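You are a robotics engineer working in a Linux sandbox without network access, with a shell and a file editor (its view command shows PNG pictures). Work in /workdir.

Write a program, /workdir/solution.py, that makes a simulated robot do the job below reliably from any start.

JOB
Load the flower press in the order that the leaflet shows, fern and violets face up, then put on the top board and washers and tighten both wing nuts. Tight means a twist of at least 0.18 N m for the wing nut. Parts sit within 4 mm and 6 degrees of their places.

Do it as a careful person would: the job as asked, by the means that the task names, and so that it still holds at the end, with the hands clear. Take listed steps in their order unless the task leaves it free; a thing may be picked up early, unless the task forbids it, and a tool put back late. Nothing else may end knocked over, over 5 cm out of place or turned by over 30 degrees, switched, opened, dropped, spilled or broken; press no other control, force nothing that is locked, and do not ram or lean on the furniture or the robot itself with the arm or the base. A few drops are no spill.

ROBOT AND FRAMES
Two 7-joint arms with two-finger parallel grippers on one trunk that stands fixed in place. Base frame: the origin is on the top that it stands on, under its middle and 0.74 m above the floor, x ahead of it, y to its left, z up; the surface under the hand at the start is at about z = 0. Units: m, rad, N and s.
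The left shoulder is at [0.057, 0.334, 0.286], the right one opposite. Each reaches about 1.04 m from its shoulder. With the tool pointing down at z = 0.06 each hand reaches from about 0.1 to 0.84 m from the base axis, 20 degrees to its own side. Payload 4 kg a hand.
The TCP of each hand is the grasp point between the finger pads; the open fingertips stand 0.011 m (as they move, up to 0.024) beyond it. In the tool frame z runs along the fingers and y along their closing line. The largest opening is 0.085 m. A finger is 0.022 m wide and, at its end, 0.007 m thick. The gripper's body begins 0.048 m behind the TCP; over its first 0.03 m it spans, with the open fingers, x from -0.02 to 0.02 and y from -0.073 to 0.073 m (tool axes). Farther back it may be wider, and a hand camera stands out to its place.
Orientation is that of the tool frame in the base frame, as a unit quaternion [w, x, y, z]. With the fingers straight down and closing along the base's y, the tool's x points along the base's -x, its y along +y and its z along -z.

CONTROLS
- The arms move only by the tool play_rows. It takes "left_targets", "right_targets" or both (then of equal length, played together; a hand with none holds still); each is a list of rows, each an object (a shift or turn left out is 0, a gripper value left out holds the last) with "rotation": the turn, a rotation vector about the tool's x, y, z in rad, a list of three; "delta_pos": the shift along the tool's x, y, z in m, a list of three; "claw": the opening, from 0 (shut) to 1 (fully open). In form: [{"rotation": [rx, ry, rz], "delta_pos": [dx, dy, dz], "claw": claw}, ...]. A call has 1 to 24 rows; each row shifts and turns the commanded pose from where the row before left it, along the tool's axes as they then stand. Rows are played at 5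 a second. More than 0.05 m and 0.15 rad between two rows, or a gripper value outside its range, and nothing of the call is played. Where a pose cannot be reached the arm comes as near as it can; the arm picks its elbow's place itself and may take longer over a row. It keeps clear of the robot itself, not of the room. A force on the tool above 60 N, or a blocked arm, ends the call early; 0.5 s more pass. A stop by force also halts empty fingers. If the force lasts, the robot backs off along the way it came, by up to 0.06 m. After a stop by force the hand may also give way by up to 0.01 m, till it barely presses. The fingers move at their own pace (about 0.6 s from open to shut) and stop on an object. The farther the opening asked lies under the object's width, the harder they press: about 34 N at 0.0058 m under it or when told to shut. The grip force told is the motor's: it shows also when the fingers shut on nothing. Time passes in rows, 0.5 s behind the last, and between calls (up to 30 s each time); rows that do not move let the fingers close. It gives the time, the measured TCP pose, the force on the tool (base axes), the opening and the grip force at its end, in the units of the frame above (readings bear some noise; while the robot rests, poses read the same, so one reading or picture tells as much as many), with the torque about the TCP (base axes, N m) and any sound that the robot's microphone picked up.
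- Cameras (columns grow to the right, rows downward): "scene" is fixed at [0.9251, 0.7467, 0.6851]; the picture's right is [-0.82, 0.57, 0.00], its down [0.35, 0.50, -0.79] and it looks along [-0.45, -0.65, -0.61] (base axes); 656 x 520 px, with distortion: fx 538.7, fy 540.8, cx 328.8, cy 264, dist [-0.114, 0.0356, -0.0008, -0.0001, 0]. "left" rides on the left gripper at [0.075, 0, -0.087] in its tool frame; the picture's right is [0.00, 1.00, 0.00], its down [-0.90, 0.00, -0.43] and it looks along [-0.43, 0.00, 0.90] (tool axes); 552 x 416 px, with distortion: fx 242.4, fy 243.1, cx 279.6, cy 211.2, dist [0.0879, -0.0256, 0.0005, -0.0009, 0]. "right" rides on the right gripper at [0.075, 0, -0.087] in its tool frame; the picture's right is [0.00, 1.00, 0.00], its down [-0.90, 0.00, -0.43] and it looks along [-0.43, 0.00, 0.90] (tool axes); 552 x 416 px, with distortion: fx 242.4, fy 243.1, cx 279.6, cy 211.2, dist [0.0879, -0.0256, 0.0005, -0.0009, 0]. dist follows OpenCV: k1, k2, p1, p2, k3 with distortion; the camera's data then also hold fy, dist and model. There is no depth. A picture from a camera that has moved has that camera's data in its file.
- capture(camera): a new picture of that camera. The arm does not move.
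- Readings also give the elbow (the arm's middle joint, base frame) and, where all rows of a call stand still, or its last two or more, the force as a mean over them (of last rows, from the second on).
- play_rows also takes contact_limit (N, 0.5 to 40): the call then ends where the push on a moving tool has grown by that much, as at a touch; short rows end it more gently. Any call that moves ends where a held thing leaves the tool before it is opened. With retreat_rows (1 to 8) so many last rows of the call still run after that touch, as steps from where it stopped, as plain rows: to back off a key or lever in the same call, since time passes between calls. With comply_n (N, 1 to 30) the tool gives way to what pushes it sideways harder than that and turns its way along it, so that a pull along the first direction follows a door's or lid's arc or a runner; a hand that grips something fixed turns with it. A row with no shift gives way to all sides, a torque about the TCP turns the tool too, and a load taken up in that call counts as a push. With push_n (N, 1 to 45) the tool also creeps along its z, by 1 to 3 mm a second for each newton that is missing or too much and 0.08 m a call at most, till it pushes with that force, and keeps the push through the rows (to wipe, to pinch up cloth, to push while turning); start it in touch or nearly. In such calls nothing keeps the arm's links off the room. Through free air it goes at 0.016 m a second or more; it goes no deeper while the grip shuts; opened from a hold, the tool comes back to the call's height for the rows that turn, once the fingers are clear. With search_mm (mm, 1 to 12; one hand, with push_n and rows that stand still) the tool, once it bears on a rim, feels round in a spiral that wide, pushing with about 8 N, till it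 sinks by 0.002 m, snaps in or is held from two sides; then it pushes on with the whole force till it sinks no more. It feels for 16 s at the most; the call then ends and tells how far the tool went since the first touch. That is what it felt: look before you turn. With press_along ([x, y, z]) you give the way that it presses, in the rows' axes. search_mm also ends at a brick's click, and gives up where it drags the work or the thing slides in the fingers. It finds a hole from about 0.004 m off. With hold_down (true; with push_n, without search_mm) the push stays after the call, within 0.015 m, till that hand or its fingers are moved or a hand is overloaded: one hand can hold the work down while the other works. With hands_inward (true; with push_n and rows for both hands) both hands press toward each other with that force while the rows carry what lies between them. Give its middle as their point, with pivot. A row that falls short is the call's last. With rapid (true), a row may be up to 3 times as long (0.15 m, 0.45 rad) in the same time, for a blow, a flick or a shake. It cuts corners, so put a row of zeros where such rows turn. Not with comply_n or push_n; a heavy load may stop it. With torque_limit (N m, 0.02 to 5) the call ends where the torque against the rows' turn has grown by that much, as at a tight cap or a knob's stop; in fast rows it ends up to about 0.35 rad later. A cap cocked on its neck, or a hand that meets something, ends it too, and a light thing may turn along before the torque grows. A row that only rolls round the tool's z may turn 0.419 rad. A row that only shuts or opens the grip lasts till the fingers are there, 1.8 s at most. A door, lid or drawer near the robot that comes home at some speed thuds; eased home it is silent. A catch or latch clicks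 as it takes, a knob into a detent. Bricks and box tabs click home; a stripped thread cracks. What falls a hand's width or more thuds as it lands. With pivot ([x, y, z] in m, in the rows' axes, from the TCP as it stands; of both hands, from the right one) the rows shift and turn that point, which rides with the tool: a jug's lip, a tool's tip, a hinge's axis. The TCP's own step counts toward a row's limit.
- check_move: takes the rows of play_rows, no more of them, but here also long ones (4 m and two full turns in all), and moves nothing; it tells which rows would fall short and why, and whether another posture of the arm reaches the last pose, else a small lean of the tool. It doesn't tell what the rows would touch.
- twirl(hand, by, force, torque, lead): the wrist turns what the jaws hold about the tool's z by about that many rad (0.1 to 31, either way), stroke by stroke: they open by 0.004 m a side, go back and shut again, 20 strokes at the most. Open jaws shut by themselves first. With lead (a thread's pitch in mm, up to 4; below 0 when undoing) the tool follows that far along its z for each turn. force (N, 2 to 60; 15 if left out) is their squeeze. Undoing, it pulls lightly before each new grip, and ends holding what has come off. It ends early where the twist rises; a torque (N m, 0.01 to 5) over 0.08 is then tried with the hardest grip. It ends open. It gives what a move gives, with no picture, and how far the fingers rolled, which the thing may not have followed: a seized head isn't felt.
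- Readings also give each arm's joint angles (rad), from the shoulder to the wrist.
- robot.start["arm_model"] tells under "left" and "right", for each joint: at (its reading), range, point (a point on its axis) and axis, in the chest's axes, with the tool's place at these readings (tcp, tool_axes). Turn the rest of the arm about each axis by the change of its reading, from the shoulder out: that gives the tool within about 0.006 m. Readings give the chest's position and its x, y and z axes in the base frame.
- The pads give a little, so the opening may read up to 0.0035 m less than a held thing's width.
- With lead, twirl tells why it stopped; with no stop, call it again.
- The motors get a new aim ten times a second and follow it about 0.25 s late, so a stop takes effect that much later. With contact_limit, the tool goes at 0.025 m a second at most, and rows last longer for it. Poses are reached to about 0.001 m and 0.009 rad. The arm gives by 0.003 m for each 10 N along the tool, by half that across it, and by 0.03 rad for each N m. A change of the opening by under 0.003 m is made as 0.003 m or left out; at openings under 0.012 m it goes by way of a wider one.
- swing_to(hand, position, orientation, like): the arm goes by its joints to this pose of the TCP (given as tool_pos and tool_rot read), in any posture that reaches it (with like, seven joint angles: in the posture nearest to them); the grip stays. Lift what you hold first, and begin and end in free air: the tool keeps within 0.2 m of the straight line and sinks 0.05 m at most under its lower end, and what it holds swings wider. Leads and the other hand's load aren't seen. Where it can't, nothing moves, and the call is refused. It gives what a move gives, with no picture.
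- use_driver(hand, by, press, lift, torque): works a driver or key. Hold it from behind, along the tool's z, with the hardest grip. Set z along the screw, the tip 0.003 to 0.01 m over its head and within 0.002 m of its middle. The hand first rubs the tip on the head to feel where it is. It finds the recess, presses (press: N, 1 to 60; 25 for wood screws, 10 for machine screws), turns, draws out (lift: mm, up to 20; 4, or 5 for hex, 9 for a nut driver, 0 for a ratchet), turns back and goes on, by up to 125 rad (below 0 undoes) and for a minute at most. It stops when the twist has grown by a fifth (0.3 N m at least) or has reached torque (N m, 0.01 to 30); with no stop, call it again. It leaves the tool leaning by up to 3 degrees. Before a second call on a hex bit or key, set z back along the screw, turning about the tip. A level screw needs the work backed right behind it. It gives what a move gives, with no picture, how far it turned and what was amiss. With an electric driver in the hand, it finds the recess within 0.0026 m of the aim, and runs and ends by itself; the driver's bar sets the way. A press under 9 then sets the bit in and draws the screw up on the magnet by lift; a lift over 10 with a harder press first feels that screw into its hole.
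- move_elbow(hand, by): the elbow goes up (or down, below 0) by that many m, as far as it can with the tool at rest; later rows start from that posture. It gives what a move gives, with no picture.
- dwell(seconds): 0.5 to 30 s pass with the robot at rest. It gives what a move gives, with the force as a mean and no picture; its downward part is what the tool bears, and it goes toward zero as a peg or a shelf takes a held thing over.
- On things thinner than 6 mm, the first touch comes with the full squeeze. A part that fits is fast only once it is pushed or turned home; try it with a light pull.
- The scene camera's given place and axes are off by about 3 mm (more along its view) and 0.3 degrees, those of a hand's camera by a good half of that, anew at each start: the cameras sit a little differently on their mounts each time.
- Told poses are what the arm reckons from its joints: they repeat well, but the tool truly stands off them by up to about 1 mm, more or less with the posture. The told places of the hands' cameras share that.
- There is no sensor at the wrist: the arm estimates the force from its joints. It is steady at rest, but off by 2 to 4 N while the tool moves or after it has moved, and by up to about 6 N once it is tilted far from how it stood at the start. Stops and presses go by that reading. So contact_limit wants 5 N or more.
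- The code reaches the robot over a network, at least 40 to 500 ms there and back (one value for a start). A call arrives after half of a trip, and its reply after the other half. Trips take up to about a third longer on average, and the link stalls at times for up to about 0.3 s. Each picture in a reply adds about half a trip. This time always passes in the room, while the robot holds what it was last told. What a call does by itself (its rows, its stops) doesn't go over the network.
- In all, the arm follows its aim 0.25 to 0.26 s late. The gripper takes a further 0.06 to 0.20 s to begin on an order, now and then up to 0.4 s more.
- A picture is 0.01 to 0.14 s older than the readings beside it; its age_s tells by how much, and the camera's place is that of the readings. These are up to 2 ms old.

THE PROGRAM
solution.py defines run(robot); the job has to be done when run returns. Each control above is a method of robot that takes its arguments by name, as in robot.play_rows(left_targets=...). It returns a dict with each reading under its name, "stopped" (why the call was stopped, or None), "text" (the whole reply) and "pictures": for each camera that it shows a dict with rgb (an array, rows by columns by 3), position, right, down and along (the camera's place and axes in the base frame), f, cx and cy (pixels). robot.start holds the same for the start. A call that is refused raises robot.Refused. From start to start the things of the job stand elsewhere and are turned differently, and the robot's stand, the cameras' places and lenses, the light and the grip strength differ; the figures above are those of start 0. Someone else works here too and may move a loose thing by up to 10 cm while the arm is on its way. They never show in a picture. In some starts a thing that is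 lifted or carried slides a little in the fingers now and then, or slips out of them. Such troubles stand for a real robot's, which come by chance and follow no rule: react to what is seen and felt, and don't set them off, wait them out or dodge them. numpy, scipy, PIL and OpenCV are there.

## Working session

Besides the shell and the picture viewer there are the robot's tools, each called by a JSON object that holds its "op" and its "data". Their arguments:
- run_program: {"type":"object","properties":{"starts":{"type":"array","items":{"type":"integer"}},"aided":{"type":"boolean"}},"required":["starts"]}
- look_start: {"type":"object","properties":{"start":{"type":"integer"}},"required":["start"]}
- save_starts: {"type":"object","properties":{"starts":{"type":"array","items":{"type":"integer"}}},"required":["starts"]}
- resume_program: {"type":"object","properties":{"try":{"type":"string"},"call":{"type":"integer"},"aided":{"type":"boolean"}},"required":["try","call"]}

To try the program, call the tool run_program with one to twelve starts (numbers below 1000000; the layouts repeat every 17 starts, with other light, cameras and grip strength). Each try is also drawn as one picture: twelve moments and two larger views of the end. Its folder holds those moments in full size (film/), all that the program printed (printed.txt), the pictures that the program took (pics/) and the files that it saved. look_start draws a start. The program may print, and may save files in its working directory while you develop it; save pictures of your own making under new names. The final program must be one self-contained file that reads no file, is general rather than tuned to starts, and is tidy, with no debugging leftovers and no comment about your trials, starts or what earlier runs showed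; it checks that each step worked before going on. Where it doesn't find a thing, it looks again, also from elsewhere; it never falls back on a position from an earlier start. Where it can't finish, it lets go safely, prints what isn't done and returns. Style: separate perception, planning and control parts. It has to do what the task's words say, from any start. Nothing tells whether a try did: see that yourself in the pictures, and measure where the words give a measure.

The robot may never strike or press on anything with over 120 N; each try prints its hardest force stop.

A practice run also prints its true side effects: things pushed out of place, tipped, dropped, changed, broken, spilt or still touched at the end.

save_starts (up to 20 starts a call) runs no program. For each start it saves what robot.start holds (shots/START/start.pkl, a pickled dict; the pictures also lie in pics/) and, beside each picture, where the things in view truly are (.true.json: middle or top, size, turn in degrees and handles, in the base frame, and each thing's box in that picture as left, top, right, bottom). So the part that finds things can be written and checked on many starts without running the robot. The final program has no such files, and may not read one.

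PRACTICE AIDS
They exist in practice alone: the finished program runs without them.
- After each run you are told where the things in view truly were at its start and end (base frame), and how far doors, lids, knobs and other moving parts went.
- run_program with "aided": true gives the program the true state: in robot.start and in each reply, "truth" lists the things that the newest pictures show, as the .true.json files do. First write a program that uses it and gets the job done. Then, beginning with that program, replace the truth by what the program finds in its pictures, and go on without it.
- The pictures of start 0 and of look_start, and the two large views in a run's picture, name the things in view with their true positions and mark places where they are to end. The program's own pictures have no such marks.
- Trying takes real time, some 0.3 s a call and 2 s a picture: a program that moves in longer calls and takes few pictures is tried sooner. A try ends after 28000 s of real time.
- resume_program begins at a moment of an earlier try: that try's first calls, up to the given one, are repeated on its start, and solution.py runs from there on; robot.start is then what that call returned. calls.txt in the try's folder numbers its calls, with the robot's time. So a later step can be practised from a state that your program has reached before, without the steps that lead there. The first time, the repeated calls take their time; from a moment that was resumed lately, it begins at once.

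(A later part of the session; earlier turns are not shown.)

{"op": "run_program", "data": {"starts": [0,3,4,5], "aided": true}}

```text
start 0: the program ran to its end; ended at 763 s after 609 calls; force stops 0; side effects: none; picture: runs/037_start0/film.png
truly, at the start (base frame, m): press base middle [0.45, 0.08, 0.032], turned 90.0 degrees; vent card middle [0.584, -0.146, 0.016], turned 92.0 degrees; fern blotter middle [0.439, 0.335, 0.015], turned 97.0 degrees; cover blotter middle [0.42, -0.152, 0.015], turned 92.0 degrees; vent card middle [0.338, -0.156, 0.016], turned 92.0 degrees; violet blotter middle [0.502, -0.149, 0.015], turned 92.0 degrees; cover blotter middle [0.601, 0.356, 0.015], turned 97.0 degrees; vent card middle [0.52, 0.345, 0.016], turned 97.0 degrees; top board middle [0.357, 0.324, 0.02], turned 97.0 degrees; washer middle [0.426, -0.286, 0.015], turned 92.0 degrees; washer middle [0.422, 0.468, 0.015], turned 97.0 degrees; wing nut middle [0.496, -0.302, 0.013], turned 64.0 degrees; wing nut middle [0.502, 0.478, 0.016], turned -173.0 degrees; left sheet rack middle [0.462, -0.177, 0.009], turned 92.0 degrees; right sheet rack middle [0.476, 0.366, 0.009], turned 97.0 degrees; flower press leaflet middle [0.175, -0.016, 0.133], turned 92.0 degrees
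truly, at the end (base frame, m): press base middle [0.45, 0.08, 0.032], turned 90.0 degrees; vent card middle [0.584, -0.146, 0.016], turned 92.0 degrees; fern blotter middle [0.439, 0.335, 0.015], turned 97.0 degrees; cover blotter middle [0.42, -0.152, 0.015], turned 92.0 degrees; vent card middle [0.338, -0.156, 0.016], turned 92.0 degrees; violet blotter middle [0.502, -0.149, 0.015], turned 92.0 degrees; cover blotter middle [0.601, 0.356, 0.015], turned 97.0 degrees; vent card middle [0.52, 0.345, 0.016], turned 97.0 degrees; top board middle [0.357, 0.324, 0.02], turned 97.0 degrees; washer middle [0.56, 0.098, 0.001], turned 134.0 degrees; washer middle [0.422, 0.468, 0.015], turned 97.0 degrees; wing nut middle [0.497, -0.3, 0.013], turned 64.0 degrees; wing nut middle [0.502, 0.478, 0.016], turned -173.0 degrees
lmmlmmmmmmmmmmmmmmmmmmmmmmmmmmmmmmmmmmrobot time 762.5 cpu 24 pics 129

start 3: the program ran to its end; ended at 858 s after 602 calls; force stops 0; side effects: none; picture: runs/037_start3/film.png
truly, at the start (base frame, m): press base middle [0.45, -0.02, 0.032], turned 90.0 degrees; vent card middle [0.598, -0.289, 0.016], turned 80.0 degrees; fern blotter middle [0.431, 0.245, 0.015], turned 96.0 degrees; cover blotter middle [0.437, -0.26, 0.015], turned 80.0 degrees; vent card middle [0.356, -0.246, 0.016], turned 80.0 degrees; violet blotter middle [0.518, -0.274, 0.015], turned 80.0 degrees; cover blotter middle [0.595, 0.263, 0.015], turned 96.0 degrees; vent card middle [0.513, 0.254, 0.016], turned 96.0 degrees; top board middle [0.35, 0.237, 0.02], turned 96.0 degrees; washer middle [0.414, -0.392, 0.015], turned 80.0 degrees; washer middle [0.418, 0.379, 0.015], turned 96.0 degrees; wing nut middle [0.515, -0.401, 0.013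], turned 78.0 degrees; wing nut middle [0.497, 0.387, 0.016], turned -174.0 degrees; right sheet rack middle [0.469, 0.276, 0.009], turned 96.0 degrees; left sheet rack middle [0.473, -0.293, 0.009], turned 80.0 degrees; flower press leaflet middle [0.17, -0.014, 0.133], turned 92.0 degrees
truly, at the end (base frame, m): press base middle [0.45, -0.02, 0.032], turned 90.0 degrees; vent card middle [0.598, -0.289, 0.016], turned 80.0 degrees; fern blotter middle [0.431, 0.245, 0.015], turned 96.0 degrees; cover blotter middle [0.437, -0.26, 0.015], turned 80.0 degrees; vent card middle [0.356, -0.246, 0.016], turned 80.0 degrees; violet blotter middle [0.518, -0.274, 0.015], turned 80.0 degrees; cover blotter middle [0.595, 0.263, 0.015], turned 96.0 degrees; vent card middle [0.513, 0.254, 0.016], turned 96.0 degrees; top board middle [0.35, 0.237, 0.02], turned 96.0 degrees; washer middle [0.414, -0.392, 0.015], turned 80.0 degrees; washer middle [0.551, 0.08, 0.001], turned 29.0 degrees; wing nut middle [0.515, -0.401, 0.013], turned 78.0 degrees; wing nut middle [0.497, 0.387, 0.016], turned -174.0 degrees
mmmmmmmmmmmmmmmmmmmmmmmmmmmmmmmmmmmrobot time 857.9 cpu 28 pics 131

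start 4: the program ran to its end; ended at 302 s after 234 calls; force stops 0; side effects: none; picture: runs/037_start4/film.png
truly, at the start (base frame, m): press base middle [0.45, -0.02, 0.032], turned 90.0 degrees; vent card middle [0.608, -0.248, 0.016], turned 94.0 degrees; fern blotter middle [0.418, 0.235, 0.015], turned 83.0 degrees; cover blotter middle [0.444, -0.26, 0.015], turned 94.0 degrees; vent card middle [0.362, -0.266, 0.016], turned 94.0 degrees; violet blotter middle [0.526, -0.254, 0.015], turned 94.0 degrees; cover blotter middle [0.581, 0.216, 0.015], turned 83.0 degrees; vent card middle [0.499, 0.226, 0.016], turned 83.0 degrees; top board middle [0.336, 0.245, 0.02], turned 83.0 degrees; washer middle [0.455, -0.394, 0.015], turned 94.0 degrees; washer middle [0.434, 0.368, 0.015], turned 83.0 degrees; wing nut middle [0.525, -0.402, 0.013], turned -34.0 degrees; wing nut middle [0.514, 0.359, 0.016], turned 173.0 degrees; right sheet rack middle [0.462, 0.256, 0.009], turned 83.0 degrees; left sheet rack middle [0.487, -0.283, 0.009], turned 94.0 degrees; flower press leaflet middle [0.169, -0.026, 0.133], turned 89.0 degrees
truly, at the end (base frame, m): press base middle [0.45, -0.02, 0.032], turned 90.0 degrees; vent card middle [0.608, -0.248, 0.016], turned 94.0 degrees; fern blotter middle [0.418, 0.235, 0.015], turned 83.0 degrees; cover blotter middle [0.444, -0.26, 0.015], turned 94.0 degrees; vent card middle [0.362, -0.266, 0.016], turned 94.0 degrees; violet blotter middle [0.526, -0.254, 0.015], turned 94.0 degrees; cover blotter middle [0.581, 0.216, 0.015], turned 83.0 degrees; vent card middle [0.499, 0.226, 0.016], turned 83.0 degrees; top board middle [0.336, 0.245, 0.02], turned 83.0 degrees; washer middle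 [0.455, -0.394, 0.015], turned 94.0 degrees; washer middle [0.618, 0.069, 0.001], turned 84.0 degrees; wing nut middle [0.525, -0.402, 0.013], turned -34.0 degrees; wing nut middle [0.514, 0.359, 0.016], turned 173.0 degrees
mmmmmmmmmlrobot time 301.9 cpu 15 pics 50

start 5: the program ran to its end; ended at 974 s after 643 calls; force stops 0; side effects: none; picture: runs/037_start5/film.png
truly, at the start (base frame, m): press base middle [0.418, -0.006, 0.032], turned 112.0 degrees; vent card middle [0.353, -0.261, 0.016], turned 43.0 degrees; fern blotter middle [0.599, 0.203, 0.015], turned 48.0 degrees; cover blotter middle [0.242, -0.141, 0.015], turned 43.0 degrees; vent card middle [0.186, -0.08, 0.016], turned 43.0 degrees; violet blotter middle [0.298, -0.201, 0.015], turned 43.0 degrees; cover blotter middle [0.722, 0.094, 0.015], turned 48.0 degrees; vent card middle [0.66, 0.149, 0.016], turned 48.0 degrees; top board middle [0.538, 0.258, 0.02], turned 48.0 degrees; washer middle [0.144, -0.233, 0.015], turned 43.0 degrees; washer middle [0.689, 0.303, 0.015], turned 48.0 degrees; wing nut middle [0.199, -0.291, 0.016], turned 133.0 degrees; wing nut middle [0.749, 0.249, 0.016], turned 138.0 degrees; right sheet rack middle [0.647, 0.195, 0.009], turned 48.0 degrees; flower press leaflet middle [0.227, 0.2, 0.133], turned 42.0 degrees; left sheet rack middle [0.251, -0.188, 0.009], turned 43.0 degrees
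truly, at the end (base frame, m): press base middle [0.418, -0.006, 0.032], turned 112.0 degrees; vent card middle [0.353, -0.261, 0.016], turned 43.0 degrees; fern blotter middle [0.599, 0.203, 0.015], turned 48.0 degrees; cover blotter middle [0.242, -0.141, 0.015], turned 43.0 degrees; vent card middle [0.186, -0.08, 0.016], turned 43.0 degrees; violet blotter middle [0.298, -0.201, 0.015], turned 43.0 degrees; cover blotter middle [0.722, 0.094, 0.015], turned 48.0 degrees; vent card middle [0.66, 0.149, 0.016], turned 48.0 degrees; top board middle [0.538, 0.258, 0.02], turned 48.0 degrees; washer middle [0.144, -0.233, 0.015], turned 43.0 degrees; washer middle [0.503, 0.066, 0.001], turned 0.0 degrees; wing nut middle [0.199, -0.291, 0.016], turned 133.0 degrees; wing nut middle [0.749, 0.249, 0.016], turned 138.0 degrees
lmmmmmmmmmmmmmmmmmmmmmmmmmmmmmmmmmmmmmmmrobot time 973.4 cpu 23 pics 129
```

```bash
cd /workdir; for s in 0 3 4 5; do echo == $s; grep '###' runs/037_start$s/trace.txt | grep -v moved | cut -c1-200 | head -16; grep swung runs/037_start$s/trace.txt; done
```

```text
== 0
 100.8 w  160 ### lost:pitch 0.2 0.0018 0.0142 0 V13 e0.1 | z-0.5 g26.4 f0.1 | z-0.7 g16.4 f17.0 | lift@2:16.4/20 | shift@6:16.4/19
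 118.2 w  186 ### miss 0.34 0.0006 0.015 0 V16 e-0.3 | z-0.5 g25.6 f0.2 | z0.6 g15.2 f0.4
 138.5 w  217 ### miss 0.2 0.0006 0.015 0 V19 e0.4 | z-0.5 g26.0 f0.2 | z1.4 g12.0 f0.0
 157.1 w  245 ### lost:lift 0.5 0.003 0.015 1 V22 e-0.6 | z-0.7 g26.4 f0.5 | z0.2 g12.4 f3.7
 172.8 w  268 ### miss 0.34 0.0018 0.0142 1 V25 e-0.3 | z-0.5 g25.6 f0.0 | z1.0 g10.4 f0.0
 189.8 w  293 ### miss 0.5 0.0006 0.015 0 V28 e0.2 | z-0.6 g26.4 f0.0 | z-0.3 g15.2 f0.4
 205.6 w  317 ### miss 0.34 0.0018 0.0142 0 V31 e-0.0 | z-0.5 g26.4 f0.1 | z0.6 g14.8 f0.6
 224.2 w  347 ### miss 0.2 0.003 0.015 1 V34 e-0.2 | z-0.5 g26.4 f0.1 | z1.0 g14.8 f0.0
 239.2 w  371 ### miss 0.2 0.0006 0.0142 1 V37 e0.6 | z-0.4 g25.6 f0.1 | z1.3 g14.0 f0.2
 254.1 w  395 ### miss 0.34 0.0006 0.015 1 V40 e-1.1 | z-0.5 g26.0 f0.1 | z0.5 g14.8 f0.1
 269.5 w  420 ### miss 0.2 0.003 0.015 0 V43 e0.0 | z-0.5 g26.0 f0.1 | z1.2 g12.0 f0.0
 285.4 w  444 ### miss 0.34 0.0018 0.015 0 V46 e0.0 | z-0.5 g26.0 f0.0 | z0.3 g15.2 f0.6
 301.2 w  468 ### miss 0.34 0.0042 0.0142 0 V49 e0.1 | z-0.5 g26.4 f0.1 | z-0.2 g14.8 f0.1
 317.6 w  494 ### miss 0.2 0.0018 0.015 0 V52 e0.0 | z-0.6 g25.6 f0.1 | z0.5 g15.2 f0.8
 333.9 w  517 ### miss 0.34 0.0042 0.015 0 V55 e0.3 | z-0.6 g26.0 f0.2 | z-0.2 g15.6 f0.1
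 349.6 w  542 ### miss 0.2 0.0006 0.015 1 V58 e0.7 | z-0.4 g26.4 f0.1 | z1.1 g12.4 f0.1
 762.5 w 1142 swung [319.7 610.6 359.1][225.6  -0.    0.3] [-0.8  0.2  0.1  1.5 -0.   1.5  0. ]
== 3
 126.2 w  187 ### miss 0.34 0.0018 0.015 0 V18 e-0.4 | z-0.5 g26.4 f0.0 | z-0.1 g16.0 f1.3
 147.8 w  216 ### miss 0.5 0.0018 0.015 1 V21 e-0.4 | z-0.7 g25.6 f0.1 | z-0.4 g14.4 f0.1
 165.9 w  242 ### miss 0.34 0.003 0.0142 0 V24 e-0.2 | z-0.6 g26.4 f0.0 | z0.5 g14.1 f0.7
 184.2 w  268 ### miss 0.2 0.003 0.015 1 V27 e-0.1 | z-0.5 g25.9 f0.0 | z0.4 g15.7 f0.2
 206.4 w  299 ### miss 0.34 0.0042 0.015 1 V30 e0.7 | z-0.9 g26.4 f0.1 | z-0.5 g15.7 f0.7
 226.4 w  328 ### miss 0.34 0.0006 0.015 0 V33 e-0.3 | z-0.6 g25.6 f0.1 | z0.5 g15.2 f1.3
 249.1 w  367 ### miss 0.34 0.0018 0.015 1 V36 e0.6 | z-0.7 g25.9 f0.0 | z0.7 g13.1 f0.2
 267.3 w  396 ### miss 0.5 0.0018 0.0142 1 V39 e-0.1 | z-0.6 g25.9 f0.1 | z-0.2 g14.7 f0.5
 286.6 w  427 ### miss 0.2 0.0018 0.0142 0 V42 e0.5 | z-0.6 g25.9 f0.1 | z0.4 g15.2 f0.3
 303.7 w  454 ### miss 0.2 0.0006 0.015 1 V45 e0.2 | z-0.6 g25.9 f0.0 | z0.8 g15.7 f0.6
 323.5 w  486 ### miss 0.34 0.0006 0.0142 1 V48 e-0.2 | z-0.5 g26.4 f0.1 | z0.5 g15.2 f1.4
 342.3 w  514 ### miss 0.34 0.003 0.0142 1 V51 e0.6 | z-0.2 g25.6 f0.2 | z1.1 g12.8 f0.7
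 361.6 w  545 ### miss 0.5 0.003 0.0142 1 V54 e-0.2 | z-0.5 g26.4 f0.2 | z1.0 g12.0 f1.2
 381.6 w  572 ### miss 0.34 0.0042 0.0142 0 V57 e0.8 | z-0.5 g26.4 f0.6 | z-0.1 g14.7 f0.7
 399.1 w  599 ### miss 0.2 0.0006 0.015 0 V60 e-1.0 | z-0.3 g25.6 f0.0 | z0.9 g15.7 f1.4
 418.1 w  626 ### miss 0.5 0.0042 0.015 0 V63 e-0.3 | z-0.8 g26.4 f0.1 | z-0.4 g14.4 f0.0
 857.9 w 1279 swung [319.7 610.5 359.4][225.8  -0.1   0. ] [-0.8  0.2 -0.   1.5  0.   1.5  0. ]
== 4
 107.2 w  155 ### miss 0.34 0.0006 0.0142 0 V15 e0.3 | z-0.3 g25.5 f0.2 | z1.1 g14.3 f0.0
 123.6 w  179 ### miss 0.5 0.0018 0.0142 0 V18 e0.1 | z-0.4 g26.5 f0.4 | z-0.1 g13.9 f0.2
 140.6 w  202 ### miss 0.5 0.0042 0.015 0 V21 e0.4 | z-0.5 g25.8 f0.0 | z-0.3 g15.6 f0.7
 156.1 w  228 ### miss 0.5 0.0042 0.015 1 V24 e0.0 | z-0.5 g26.9 f0.0 | z-0.0 g15.6 f1.3
 173.3 w  251 ### miss 0.2 0.003 0.015 1 V27 e0.7 | z-1.0 g26.5 f0.6 | z0.8 g15.3 f0.0
 189.4 w  277 ### miss 0.34 0.0006 0.015 1 V30 e0.3 | z-0.6 g25.8 f0.1 | z-0.2 g16.3 f2.3
 205.5 w  304 ### miss 0.5 0.0006 0.015 0 V33 e-0.2 | z-0.5 g25.8 f0.1 | z1.1 g14.3 f0.1
 223.9 w  332 ### miss 0.5 0.0042 0.0142 1 V36 e0.5 | z-0.3 g25.5 f0.1 | z-0.0 g14.3 f0.5
 240.5 w  359 ### miss 0.34 0.0006 0.015 0 V39 e-0.1 | z-0.4 g25.8 f0.0 | z-0.0 g16.3 f2.5
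 261.3 w  397 ### lost:pitch 0.5 0.003 0.015 1 V42 e-0.2 | z-0.7 g25.8 f0.3 | z-0.3 g16.3 f14.8 | lift@1:16.3/15 | hard@3:16.3/15
 293.8 w  448 ### lost
 301.9 w  460 swung [319.7 609.6 360.2][225.7  -0.   -0.1] [-0.8  0.2  0.1  1.5 -0.   1.5  0. ]
== 5
 125.7 w  194 ### lost:pitch 0.2 0.0018 0.015 0 V11 e-0.0 | z-0.5 g25.7 f0.0 | z-0.2 g16.4 f5.5 | lift@1:16.4/4 | wait@8:16.4/4 | shift@11:16.4/5 | yaw@15:16.4/5 | pitch@18:14.3/0
 147.9 w  224 ### miss 0.34 0.0042 0.0142 1 V14 e-0.6 | z-0.6 g25.7 f0.1 | z-0.3 g14.9 f0.4
 170.0 w  254 ### miss 0.5 0.0042 0.0142 0 V17 e-0.3 | z-0.6 g25.7 f0.0 | z-0.1 g13.3 f1.1
 194.7 w  290 ### miss 0.2 0.003 0.0142 1 V20 e0.1 | z-0.6 g26.0 f0.0 | z1.0 g11.2 f0.2
 213.1 w  317 ### miss 0.34 0.0018 0.015 0 V23 e0.1 | z-0.6 g26.4 f0.0 | z1.2 g15.2 f0.0
 232.3 w  349 ### miss 0.2 0.0042 0.0142 0 V26 e0.2 | z-0.7 g26.4 f0.1 | z0.3 g13.6 f0.0
 252.8 w  381 ### miss 0.34 0.0042 0.015 1 V29 e-0.7 | z-0.8 g26.4 f0.1 | z0.0 g14.9 f0.9
 273.0 w  412 ### miss 0.34 0.0006 0.015 0 V32 e-0.0 | z-0.4 g26.4 f0.1 | z0.3 g15.5 f0.4
 292.9 w  441 ### miss 0.5 0.0006 0.0142 0 V35 e0.1 | z-0.6 g26.0 f0.0 | z0.3 g13.9 f2.2
 313.6 w  474 ### miss 0.34 0.0006 0.0142 1 V38 e-0.0 | z-0.5 g26.4 f0.1 | z0.7 g14.9 f0.2
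 335.8 w  507 ### miss 0.2 0.0006 0.015 0 V41 e-0.4 | z-0.4 g25.7 f0.1 | z1.2 g15.2 f0.0
 358.4 w  541 ### miss 0.34 0.003 0.015 1 V44 e-0.7 | z-0.5 g26.4 f0.1 | z-0.1 g15.5 f1.0
 378.3 w  571 ### miss 0.34 0.0018 0.015 1 V47 e-0.6 | z-0.7 g25.7 f0.0 | z0.8 g14.3 f1.7
 400.2 w  603 ### miss 0.5 0.003 0.0142 1 V50 e-0.0 | z-0.5 g26.0 f0.2 | z0.7 g12.7 f2.2
 427.0 w  641 ### miss 0.5 0.0006 0.015 1 V53 e0.4 | z-0.4 g25.7 f0.0 | z1.1 g14.9 f0.2
 447.6 w  671 ### miss 0.34 0.0042 0.0142 0 V56 e0.1 | z-0.6 g26.0 f0.0 | z-0.3 g14.3 f0.3
 973.4 w 1412 swung [320.2 609.7 360.2][225.8  -0.   -0.1] [-0.8  0.2  0.   1.5 -0.   1.5  0. ]
```

```bash
cd /workdir; cat src/41_skills.py
```

```text
# ======================================================================================
# The job: taking things and putting them on the press
# ======================================================================================

HOVER = 0.005                           # between the studs' tips and what is about to go over them
PUSHING_GAP = 0.012                     # the fingers pass a stud, but not the washer on it
PROBES = [(0, 0), (0, 0), (1.3, 0), (-1.3, 0), (0, 1.1), (0, -1.1), (2.5, 0), (-2.5, 0)]    # mm, in tool axes


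class Hands:
    """The skills: each one looks before it acts and raises Trouble when it does not work out."""

    def __init__(self, arms, layout, scout):
        self.arms, self.layout, self.scout = arms, layout, scout

    def lift(self, arm, thing, grasp):
        arm.close_on(grasp, thing)
        arm.go(raised(arm.command, 0.02), raised(arm.command, max(0.05, TRAVEL_HEIGHT - arm.command[2])))

    def take_layer(self, layer):
        """Takes the layer that is thought to lie there. Returns the arm, or None if the layer is on the stack."""
        layout, examined = self.layout, False
        plain = layer in layout.layers
        for _ in range(5):
            layout.layers[:] = [other for other in layout.layers if other is not layer]
            if not plain and not examined:
                layer, examined = self.scout.examine_layer(layer), True
                if layout.note_if_seated(layer):
                    return None
            options = [Option(arm, [raised(grasp.pose, 0.085)], [grasp.pose], grasp.cost, grasp.opening)
                       for grasp in layer_grasps(layer, layout) for arm in self.arms]
            arm = begin(ranked(options)).arm
            view = arm.look()
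            seen = recognise_box([view], layout.leaflet, layer, LYING + [0, 0, 0.004, 0, 0, 0])
            if examined and seen is None:
                raise NotThere(f"the {layer.kind} is not where it was")
            layer, plain = seen or layer, seen and seen.score > 0.8
            if not (plain or examined):
                continue
            if layer.kind in ("fern blotter", "violet blotter") and not shows_its_print(view, layer):
                raise Trouble(f"the {layer.kind} lies face down")
            for grasp in sorted(layer_grasps(layer, layout), key=lambda grasp: grasp.cost):
                if (alike(raised(grasp.pose, 0.085), arm.command, 0.025, 0.12)
                        and arm.planner(grasp.opening).allows(grasp.pose, at_work=True)):
                    self.lift(arm, layer, grasp)
                    return arm
        raise Trouble(f"the {layer.kind} cannot be taken as it lies")

    def first_looks(self, spot):
        looks = [np.array([*(middle_of(spot) + 0.015 * UP), yaw, pitch, 0])
                 for yaw in ALL_YAWS for pitch in (0, 0.35, -0.35, 0.7)]
        return [Option(arm, pair, cost=40 * abs(look[4]) + 2 * rank, gap=0.065)
                for look in looks for arm in self.arms for rank, pair in enumerate(look_pairs(look))]

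    def take_brass(self, spot, kind):
        """Takes the washer or nut that is thought to lie there. Returns the arm, or None if it is on a stud."""
        part, options = spot, self.first_looks(spot)
        for looks in range(7):
            option = begin(ranked(options))
            arm, part = option.arm, self.measure_brass(option.arm, part, option.free[1])
            if part.kind != kind:
                raise NotThere(f"this is no {kind}")
            if self.layout.note_if_seated(part):
                self.scout.brass.remove(part)
                return None
            options, at_hand = [], []
            for grasp in brass_grasps(part, self.layout):
                work, pairs = [grasp.pose, raised(grasp.pose, 0.03)], look_pairs(grasp.pose)
                options += [Option(hand, pair, work, grasp.cost + 2 * rank, 0.065)
                            for hand in self.arms for rank, pair in enumerate(pairs)]
                if alike(pairs[0][1], arm.command, 0.03, 0.2):
                    at_hand.append(Option(arm, [], work, grasp.cost - 15 * (1 + looks), grasp.opening, grasp))
            best = next(feasible(ranked(options + at_hand)), None)
            if best in at_hand:
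                self.scout.brass.remove(part)
                if kind == "washer" and abs(part.position[2] - PEG_COLLAR) < 0.004:
                    self.layout.pegs.append(part.position + 0.004 * UP)
                self.lift(arm, part, best.detail)
                return arm
            if best is None:
                self.sweep_free(part)
                options = self.first_looks(part)
        raise Trouble(f"the {kind} cannot be taken as it lies")

    def sweep_free(self, part):
        """Pushes a part that the fingers cannot get at to where they can."""
        option = begin(ranked([Option(arm, [raised(start, 0.06)], [start, end, raised(end, 0.07)], cost, SWEEP_GAP)
                               for cost, start, end in sweeps(part, self.layout) for arm in self.arms]))
        start, end = option.work[:2]
        option.arm.sweep(start, end)
        part.position = part.position + 0.7 * (end - start)[:3]

    def measure_brass(self, arm, guess, second_pose):
        """Looks at a brass part from here and from a second pose, and notes what it is and how it lies."""
        known = self.scout.brass
        known.remove(guess)
        expected = middle_of(guess)
        views = [arm.look()]
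        spots = [spot for spot in self.scout.brass_spots(views[0], min(expected[2], BASE_SIZE[2]))
                 if spot.score > 0.2 and apart(spot, guess) < 0.13 and all(apart(spot, part) > 0.012 for part in known)]
        if spots:
            found = middle_of(min(spots, key=lambda spot: apart(spot, guess)))
            follow = shifted(second_pose, found - expected)
            if np.linalg.norm(found - expected) > 0.012 and arm.planner().allows(follow):
                second_pose = follow
            arm.go(second_pose)
            views = [view.behind(*self.layout.fitted_spaces()) for view in (views[0], arm.look())]
            part = self.layout.settled(fit_brass(views, found), views[1].eye)
            if part.score > 0.6:
                known.append(part)
                return part
        raise NotThere("no brass part lies where one was expected")

    def hand_over(self, giver):
        """Passes a nut that is held by its foot to the other hand, which takes its wing tips. Returns that arm."""
        taker, hold, options = giver.other, tip_hold(giver.held), []
        for cost, pose in meeting_poses(giver.side):
            taking = next(ranked([Option(taker, [backed(pose, 0.07)], [pose], gap=NUT_SPAN + 0.014)]), None)
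            if taking:
                offered = pose_for(giver.held, hold.carried_by(tool_frame(pose)))
                options.append(Option(giver, [offered, backed(offered, 0.07)], cost=cost, detail=taking))
        begin(iter([begin(ranked(options)).detail]), together=True)
        self.watch_held(giver)
        nut = giver.held.carried_by(giver.frame)
        taker.take_over(pose_for(hold, nut), NUT_SPAN)
        taker.hold(nut, WING_TIP_HEIGHT)
        giver.let_go(0.008)
        giver.go(backed(giver.command, 0.07))
        return taker

    def watch_held(self, arm):
        """Looks at what the hand holds and follows a slide. Returns the view, and how far the thing had slid."""
        view, before = arm.look(), arm.held
        guess = before.carried_by(view.tool)
        if before.kind in LAYER_SIZE:
            thing = fit_box([view], guess, HELD)
            found = thing.score > 0.45
        else:
            washers = [corners_of(self.layout.seat("washer", self.layout.stack_top, end)) for end in (0, 1)]
            thing = follow_brass(view.behind(*washers * (before.kind == "wing nut")), guess)
            found = thing.score > 0.5
        if not (found and arm.grips):
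            raise BadGrip(f"the {before.kind} does not sit in the fingers as it should")
        arm.held = thing.seen_from(view.tool)
        return view.behind(corners_of(thing)), np.linalg.norm(corners_of(thing) - corners_of(guess), axis=1).max()

    def pose_over(self, arm, underside, end, turned):
        return pose_for(arm.held, self.layout.seat(arm.held.kind, underside, end, turned))

    def carry_to_press(self, arm, final_height, end):
        """Measures the press and brings what the hand holds above it. Returns the turn that it will go on with."""
        for _ in range(3):
            press, options = self.layout.press, []
            for turned in np.pi / 2 * np.arange(4):
                hover, down = (self.pose_over(arm, height, end, turned) for height in (STUD_TOP + HOVER, final_height))
                if abs(wrap(hover[3] - press.yaw, np.pi)) < np.pi / 4:
                    outward = end is not None and heading(hover[3]) @ (hover[:3] - press.position) < 0
                    lookouts = cross_lookouts(press) if end is None else [press_lookout(press, hover[3])]
                    options += [Option(arm, [lookout, raised(hover, 0.025)], [hover, down],
                                       10 * outward + 6 * (rank > 1), detail=turned)
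                                for rank, lookout in enumerate(lookouts)]
            turned = begin(ranked(options)).detail
            if self.scout.measure_press(self.watch_held(arm)[0]):
                arm.travel(self.pose_over(arm, STUD_TOP + HOVER + 0.025, end, turned))
                return turned
            if self.layout.press is press:
                break
        raise Trouble("the press is not where it was")

    def thread_on(self, arm, final_height, end, turned):
        """Lowers what the hand holds over the studs, aiming anew and feeling round if it misses, and lets go."""
        is_brass = end is not None
        for attempt, probe in enumerate(PROBES):
            arm.go(self.pose_over(arm, STUD_TOP + HOVER, end, turned))
            self.watch_held(arm)
            aside = arm.frame.axes @ [*probe, 0] / 1000
            arm.settle(shifted(self.pose_over(arm, STUD_TOP + HOVER, end, turned), aside))
            goal = shifted(self.pose_over(arm, final_height, end, turned), aside)
            if arm.lower(goal, step=0.003) > 0.002 and is_brass and arm.lower(goal, step=0.003) > 0.005 and attempt > 1:
                arm.feel_round()
            short = arm.pose[2] - goal[2]
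            if self.has_gone_on(arm, short):
                arm.let_go()
                arm.go(raised(arm.command, 0.03), raised(arm.command, TRAVEL_HEIGHT - arm.command[2]))
                return
            if is_brass and short > 0.003:
                arm.note_miss()
            arm.rise(0.016 if short < 0.005 else HOVER)
        raise Trouble(f"the {arm.held.kind} does not go over the studs")

    def has_gone_on(self, arm, short):
        """Whether the held thing is over the studs, now that the hand is this much short of its goal."""
        if arm.held.kind in LAYER_SIZE:
            return short < 0.005
        view, slide = self.watch_held(arm)
        if arm.held.kind == "washer":
            return slide < 0.004 and short < 0.005
        return slide < 0.004 and (short < 0.002 or short < 0.007 and stud_in_bore(view, arm.held.carried_by(view.tool)))

    def release_height(self, arm):
        """As low over the stack as the underside of a held thing gets without the fingertips touching."""
        underside = -LAYER_SIZE[arm.held.kind][2] if arm.held.kind in LAYER_SIZE else 0.0
        overhang = underside - arm.held.to_local(fingertip_points(arm.gap))[:, 2].min()
        return self.layout.stack_top + 0.001 + (0.0 if arm.held.kind == "top board" else max(overhang, 0.0))

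    def place_layer(self, arm):
        turned = self.carry_to_press(arm, self.release_height(arm), None)
        self.thread_on(arm, self.release_height(arm), None, turned)

    def place_brass(self, arm, end):
        is_nut = arm.held.kind == "wing nut"
        final_height = STUD_TOP - FREE_RUN - 0.002 if is_nut else self.release_height(arm)
        turned = self.carry_to_press(arm, final_height, end)
        self.scout.pinpoint_stud(self.watch_held(arm)[0], end, is_nut)
        self.thread_on(arm, final_height, end, turned)

    def seen_on_stud(self, views, kind, end):
        """The washer or the nut on a stud, if these views show it there; else None."""
        layout = self.layout
        if kind == "washer":
            guesses = [layout.seat(kind, layout.stack_top, end)]
        else:
            guesses = [layout.seat(kind, height, end, turned) for turned in ALL_YAWS[:12]
                       for height in (STUD_TOP - FREE_RUN - 0.001, layout.stack_top + WASHER_THICKNESS)]
        patches = [Patch(view, middle_of(guesses[0])) for view in views]
        guess = max(guesses, key=lambda guess: sum(patch.support(guess) for patch in patches))
        part = refine_brass(patches, guess, np.array([0.002, 0.002, 0.002, 0, 0, 0.2 * (kind != "washer")]))
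        wings = part.to_world([[(side * out, 0, up) for out, up in (WING_OUTLINE[2:5] * 0.9)] for side in (1, -1)])
        has_wings = kind == "washer" or patches[0].evidence_at(wings).mean(axis=1).min() > -0.2
        return part if part.score > 0.45 and has_wings and apart(part, guess) < 0.006 else None

    def is_on_stud(self, arm, view, kind, end):
        """Whether this arm's view shows such a part on the stud. A washer that has caught on it is pushed down."""
        part, seat = self.seen_on_stud([view], kind, end), self.layout.seat(kind, self.layout.stack_top, end)
        if part and kind == "washer" and part.position[2] > seat.position[2] + 0.0035:
            tips = seat.position + (0.003 + fingertip_depth(PUSHING_GAP)) * UP
            poses = [np.array([*tips, yaw, 0, 0]) for yaw in ALL_YAWS]
            option = begin(ranked([Option(arm, [raised(pose, 0.04)], [pose], gap=PUSHING_GAP) for pose in poses]))
            arm.straddle(Grasp(option.work[0], PUSHING_GAP, PUSHING_GAP))
            arm.rise(0.04)
        return bool(part)

    def put_aside(self, arm):
        """Sets what the hand holds down on a rack; a nut upright, or so that the next grasp can do that."""
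        with suppress(BadGrip):
            self.watch_held(arm)
        others = [part.position for part in self.scout.brass]
        ways = (nut_set_downs(arm.held, arm.gap, self.layout, others) if arm.held.kind == "wing nut"
                else flat_set_downs(arm.held, self.layout, others))
        option = begin(ranked([Option(arm, [raised(pose, 0.06)], [pose], cost) for cost, pose in ways]))
        self.set_down(arm, option.work[0])

    def set_down(self, arm, pose):
        arm.go(raised(pose, 0.02))
        arm.lower(raised(pose, -0.001), step=0.002)
        thing = arm.held.carried_by(arm.frame)
        (self.layout.layers if thing.kind in LAYER_SIZE else self.scout.brass).append(thing)
        arm.let_go()
        arm.go(raised(arm.command, 0.03), raised(arm.command, 0.07))

    def stop_options(self, holder, end):
        press, stud = self.layout.press, studs_of(self.layout.press)[end]
        poses = stop_poses(self.layout, stud)
        planner = Planner(holder.side, holder.kinematics, Layout(), turning_sweep(holder.other.side, stud), STOP_GAP)
        return [Option(holder, [press_lookout(press, press.yaw + turned), raised(pose, 0.06)], [pose],
                       20 * abs(pose[4]) + 1500 * max(0.0, 0.04 - room), STOP_GAP)
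                for pose, room in zip(poses, planner.clearance(poses, at_work=True)) if room > 0
                for turned in (0, np.pi)]

    def steady_press(self, end):
        """Sets one hand's fingers as a stop for the press, clear of the nut at this end. Returns that arm."""
        layout = self.layout
        for _ in range(3):
            option = begin(ranked([option for arm in self.arms for option in self.stop_options(arm, end)]))
            press, holder = layout.press, option.arm
            if self.scout.measure_press(holder.look()):
                stop = tool_frame(option.work[0]).seen_from(press).carried_by(layout.press)
                pose = tool_pose(stop.position, stop.axes)
                holder.travel(raised(pose, 0.06), work=[pose])
                holder.lift_elbow()
                holder.straddle(Grasp(pose, STOP_GAP, STOP_GAP))
                return holder
        raise Trouble("the press does not stay in its place")

    def measure_nut_on_stud(self, worker, end):
        above = studs_of(self.layout.press)[end] + 0.02 * UP
        options = [Option(worker, pair, cost=6 * rank, gap=0.06) for yaw in ALL_YAWS[::2]
                   for rank, pair in enumerate(look_pairs(np.array([*above, yaw, 0, 0])))]
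        second_pose = begin(ranked(options, together=True), together=True).free[1]
        views = [worker.look()]
        worker.go(second_pose)
        nut = self.seen_on_stud(views + [worker.look()], "wing nut", end)
        if nut is None:
            raise NotThere("the wing nut is not on its stud")
        return nut

    def tighten_nut(self, worker, end):
        nut = self.measure_nut_on_stud(worker, end)
        strokes = nut_strokes(nut, self.layout.stack_top + WASHER_THICKNESS, worker.side)
        option = begin(ranked([Option(worker, [raised(first, 0.04)], stroke, cost, NUT_GAP, first)
                               for cost, first, stroke in strokes], together=True), together=True)
        worker.straddle(Grasp(option.detail, 2 * HUB_RADIUS, NUT_GAP))
        worker.turn_tight(option.detail[3] - option.work[-1][3] - FEELING_TURN)
        worker.let_go(NUT_GAP - worker.gap)
        worker.command = worker.pose
        with suppress(Trouble):
            worker.rise(0.06)
            worker.park()
```

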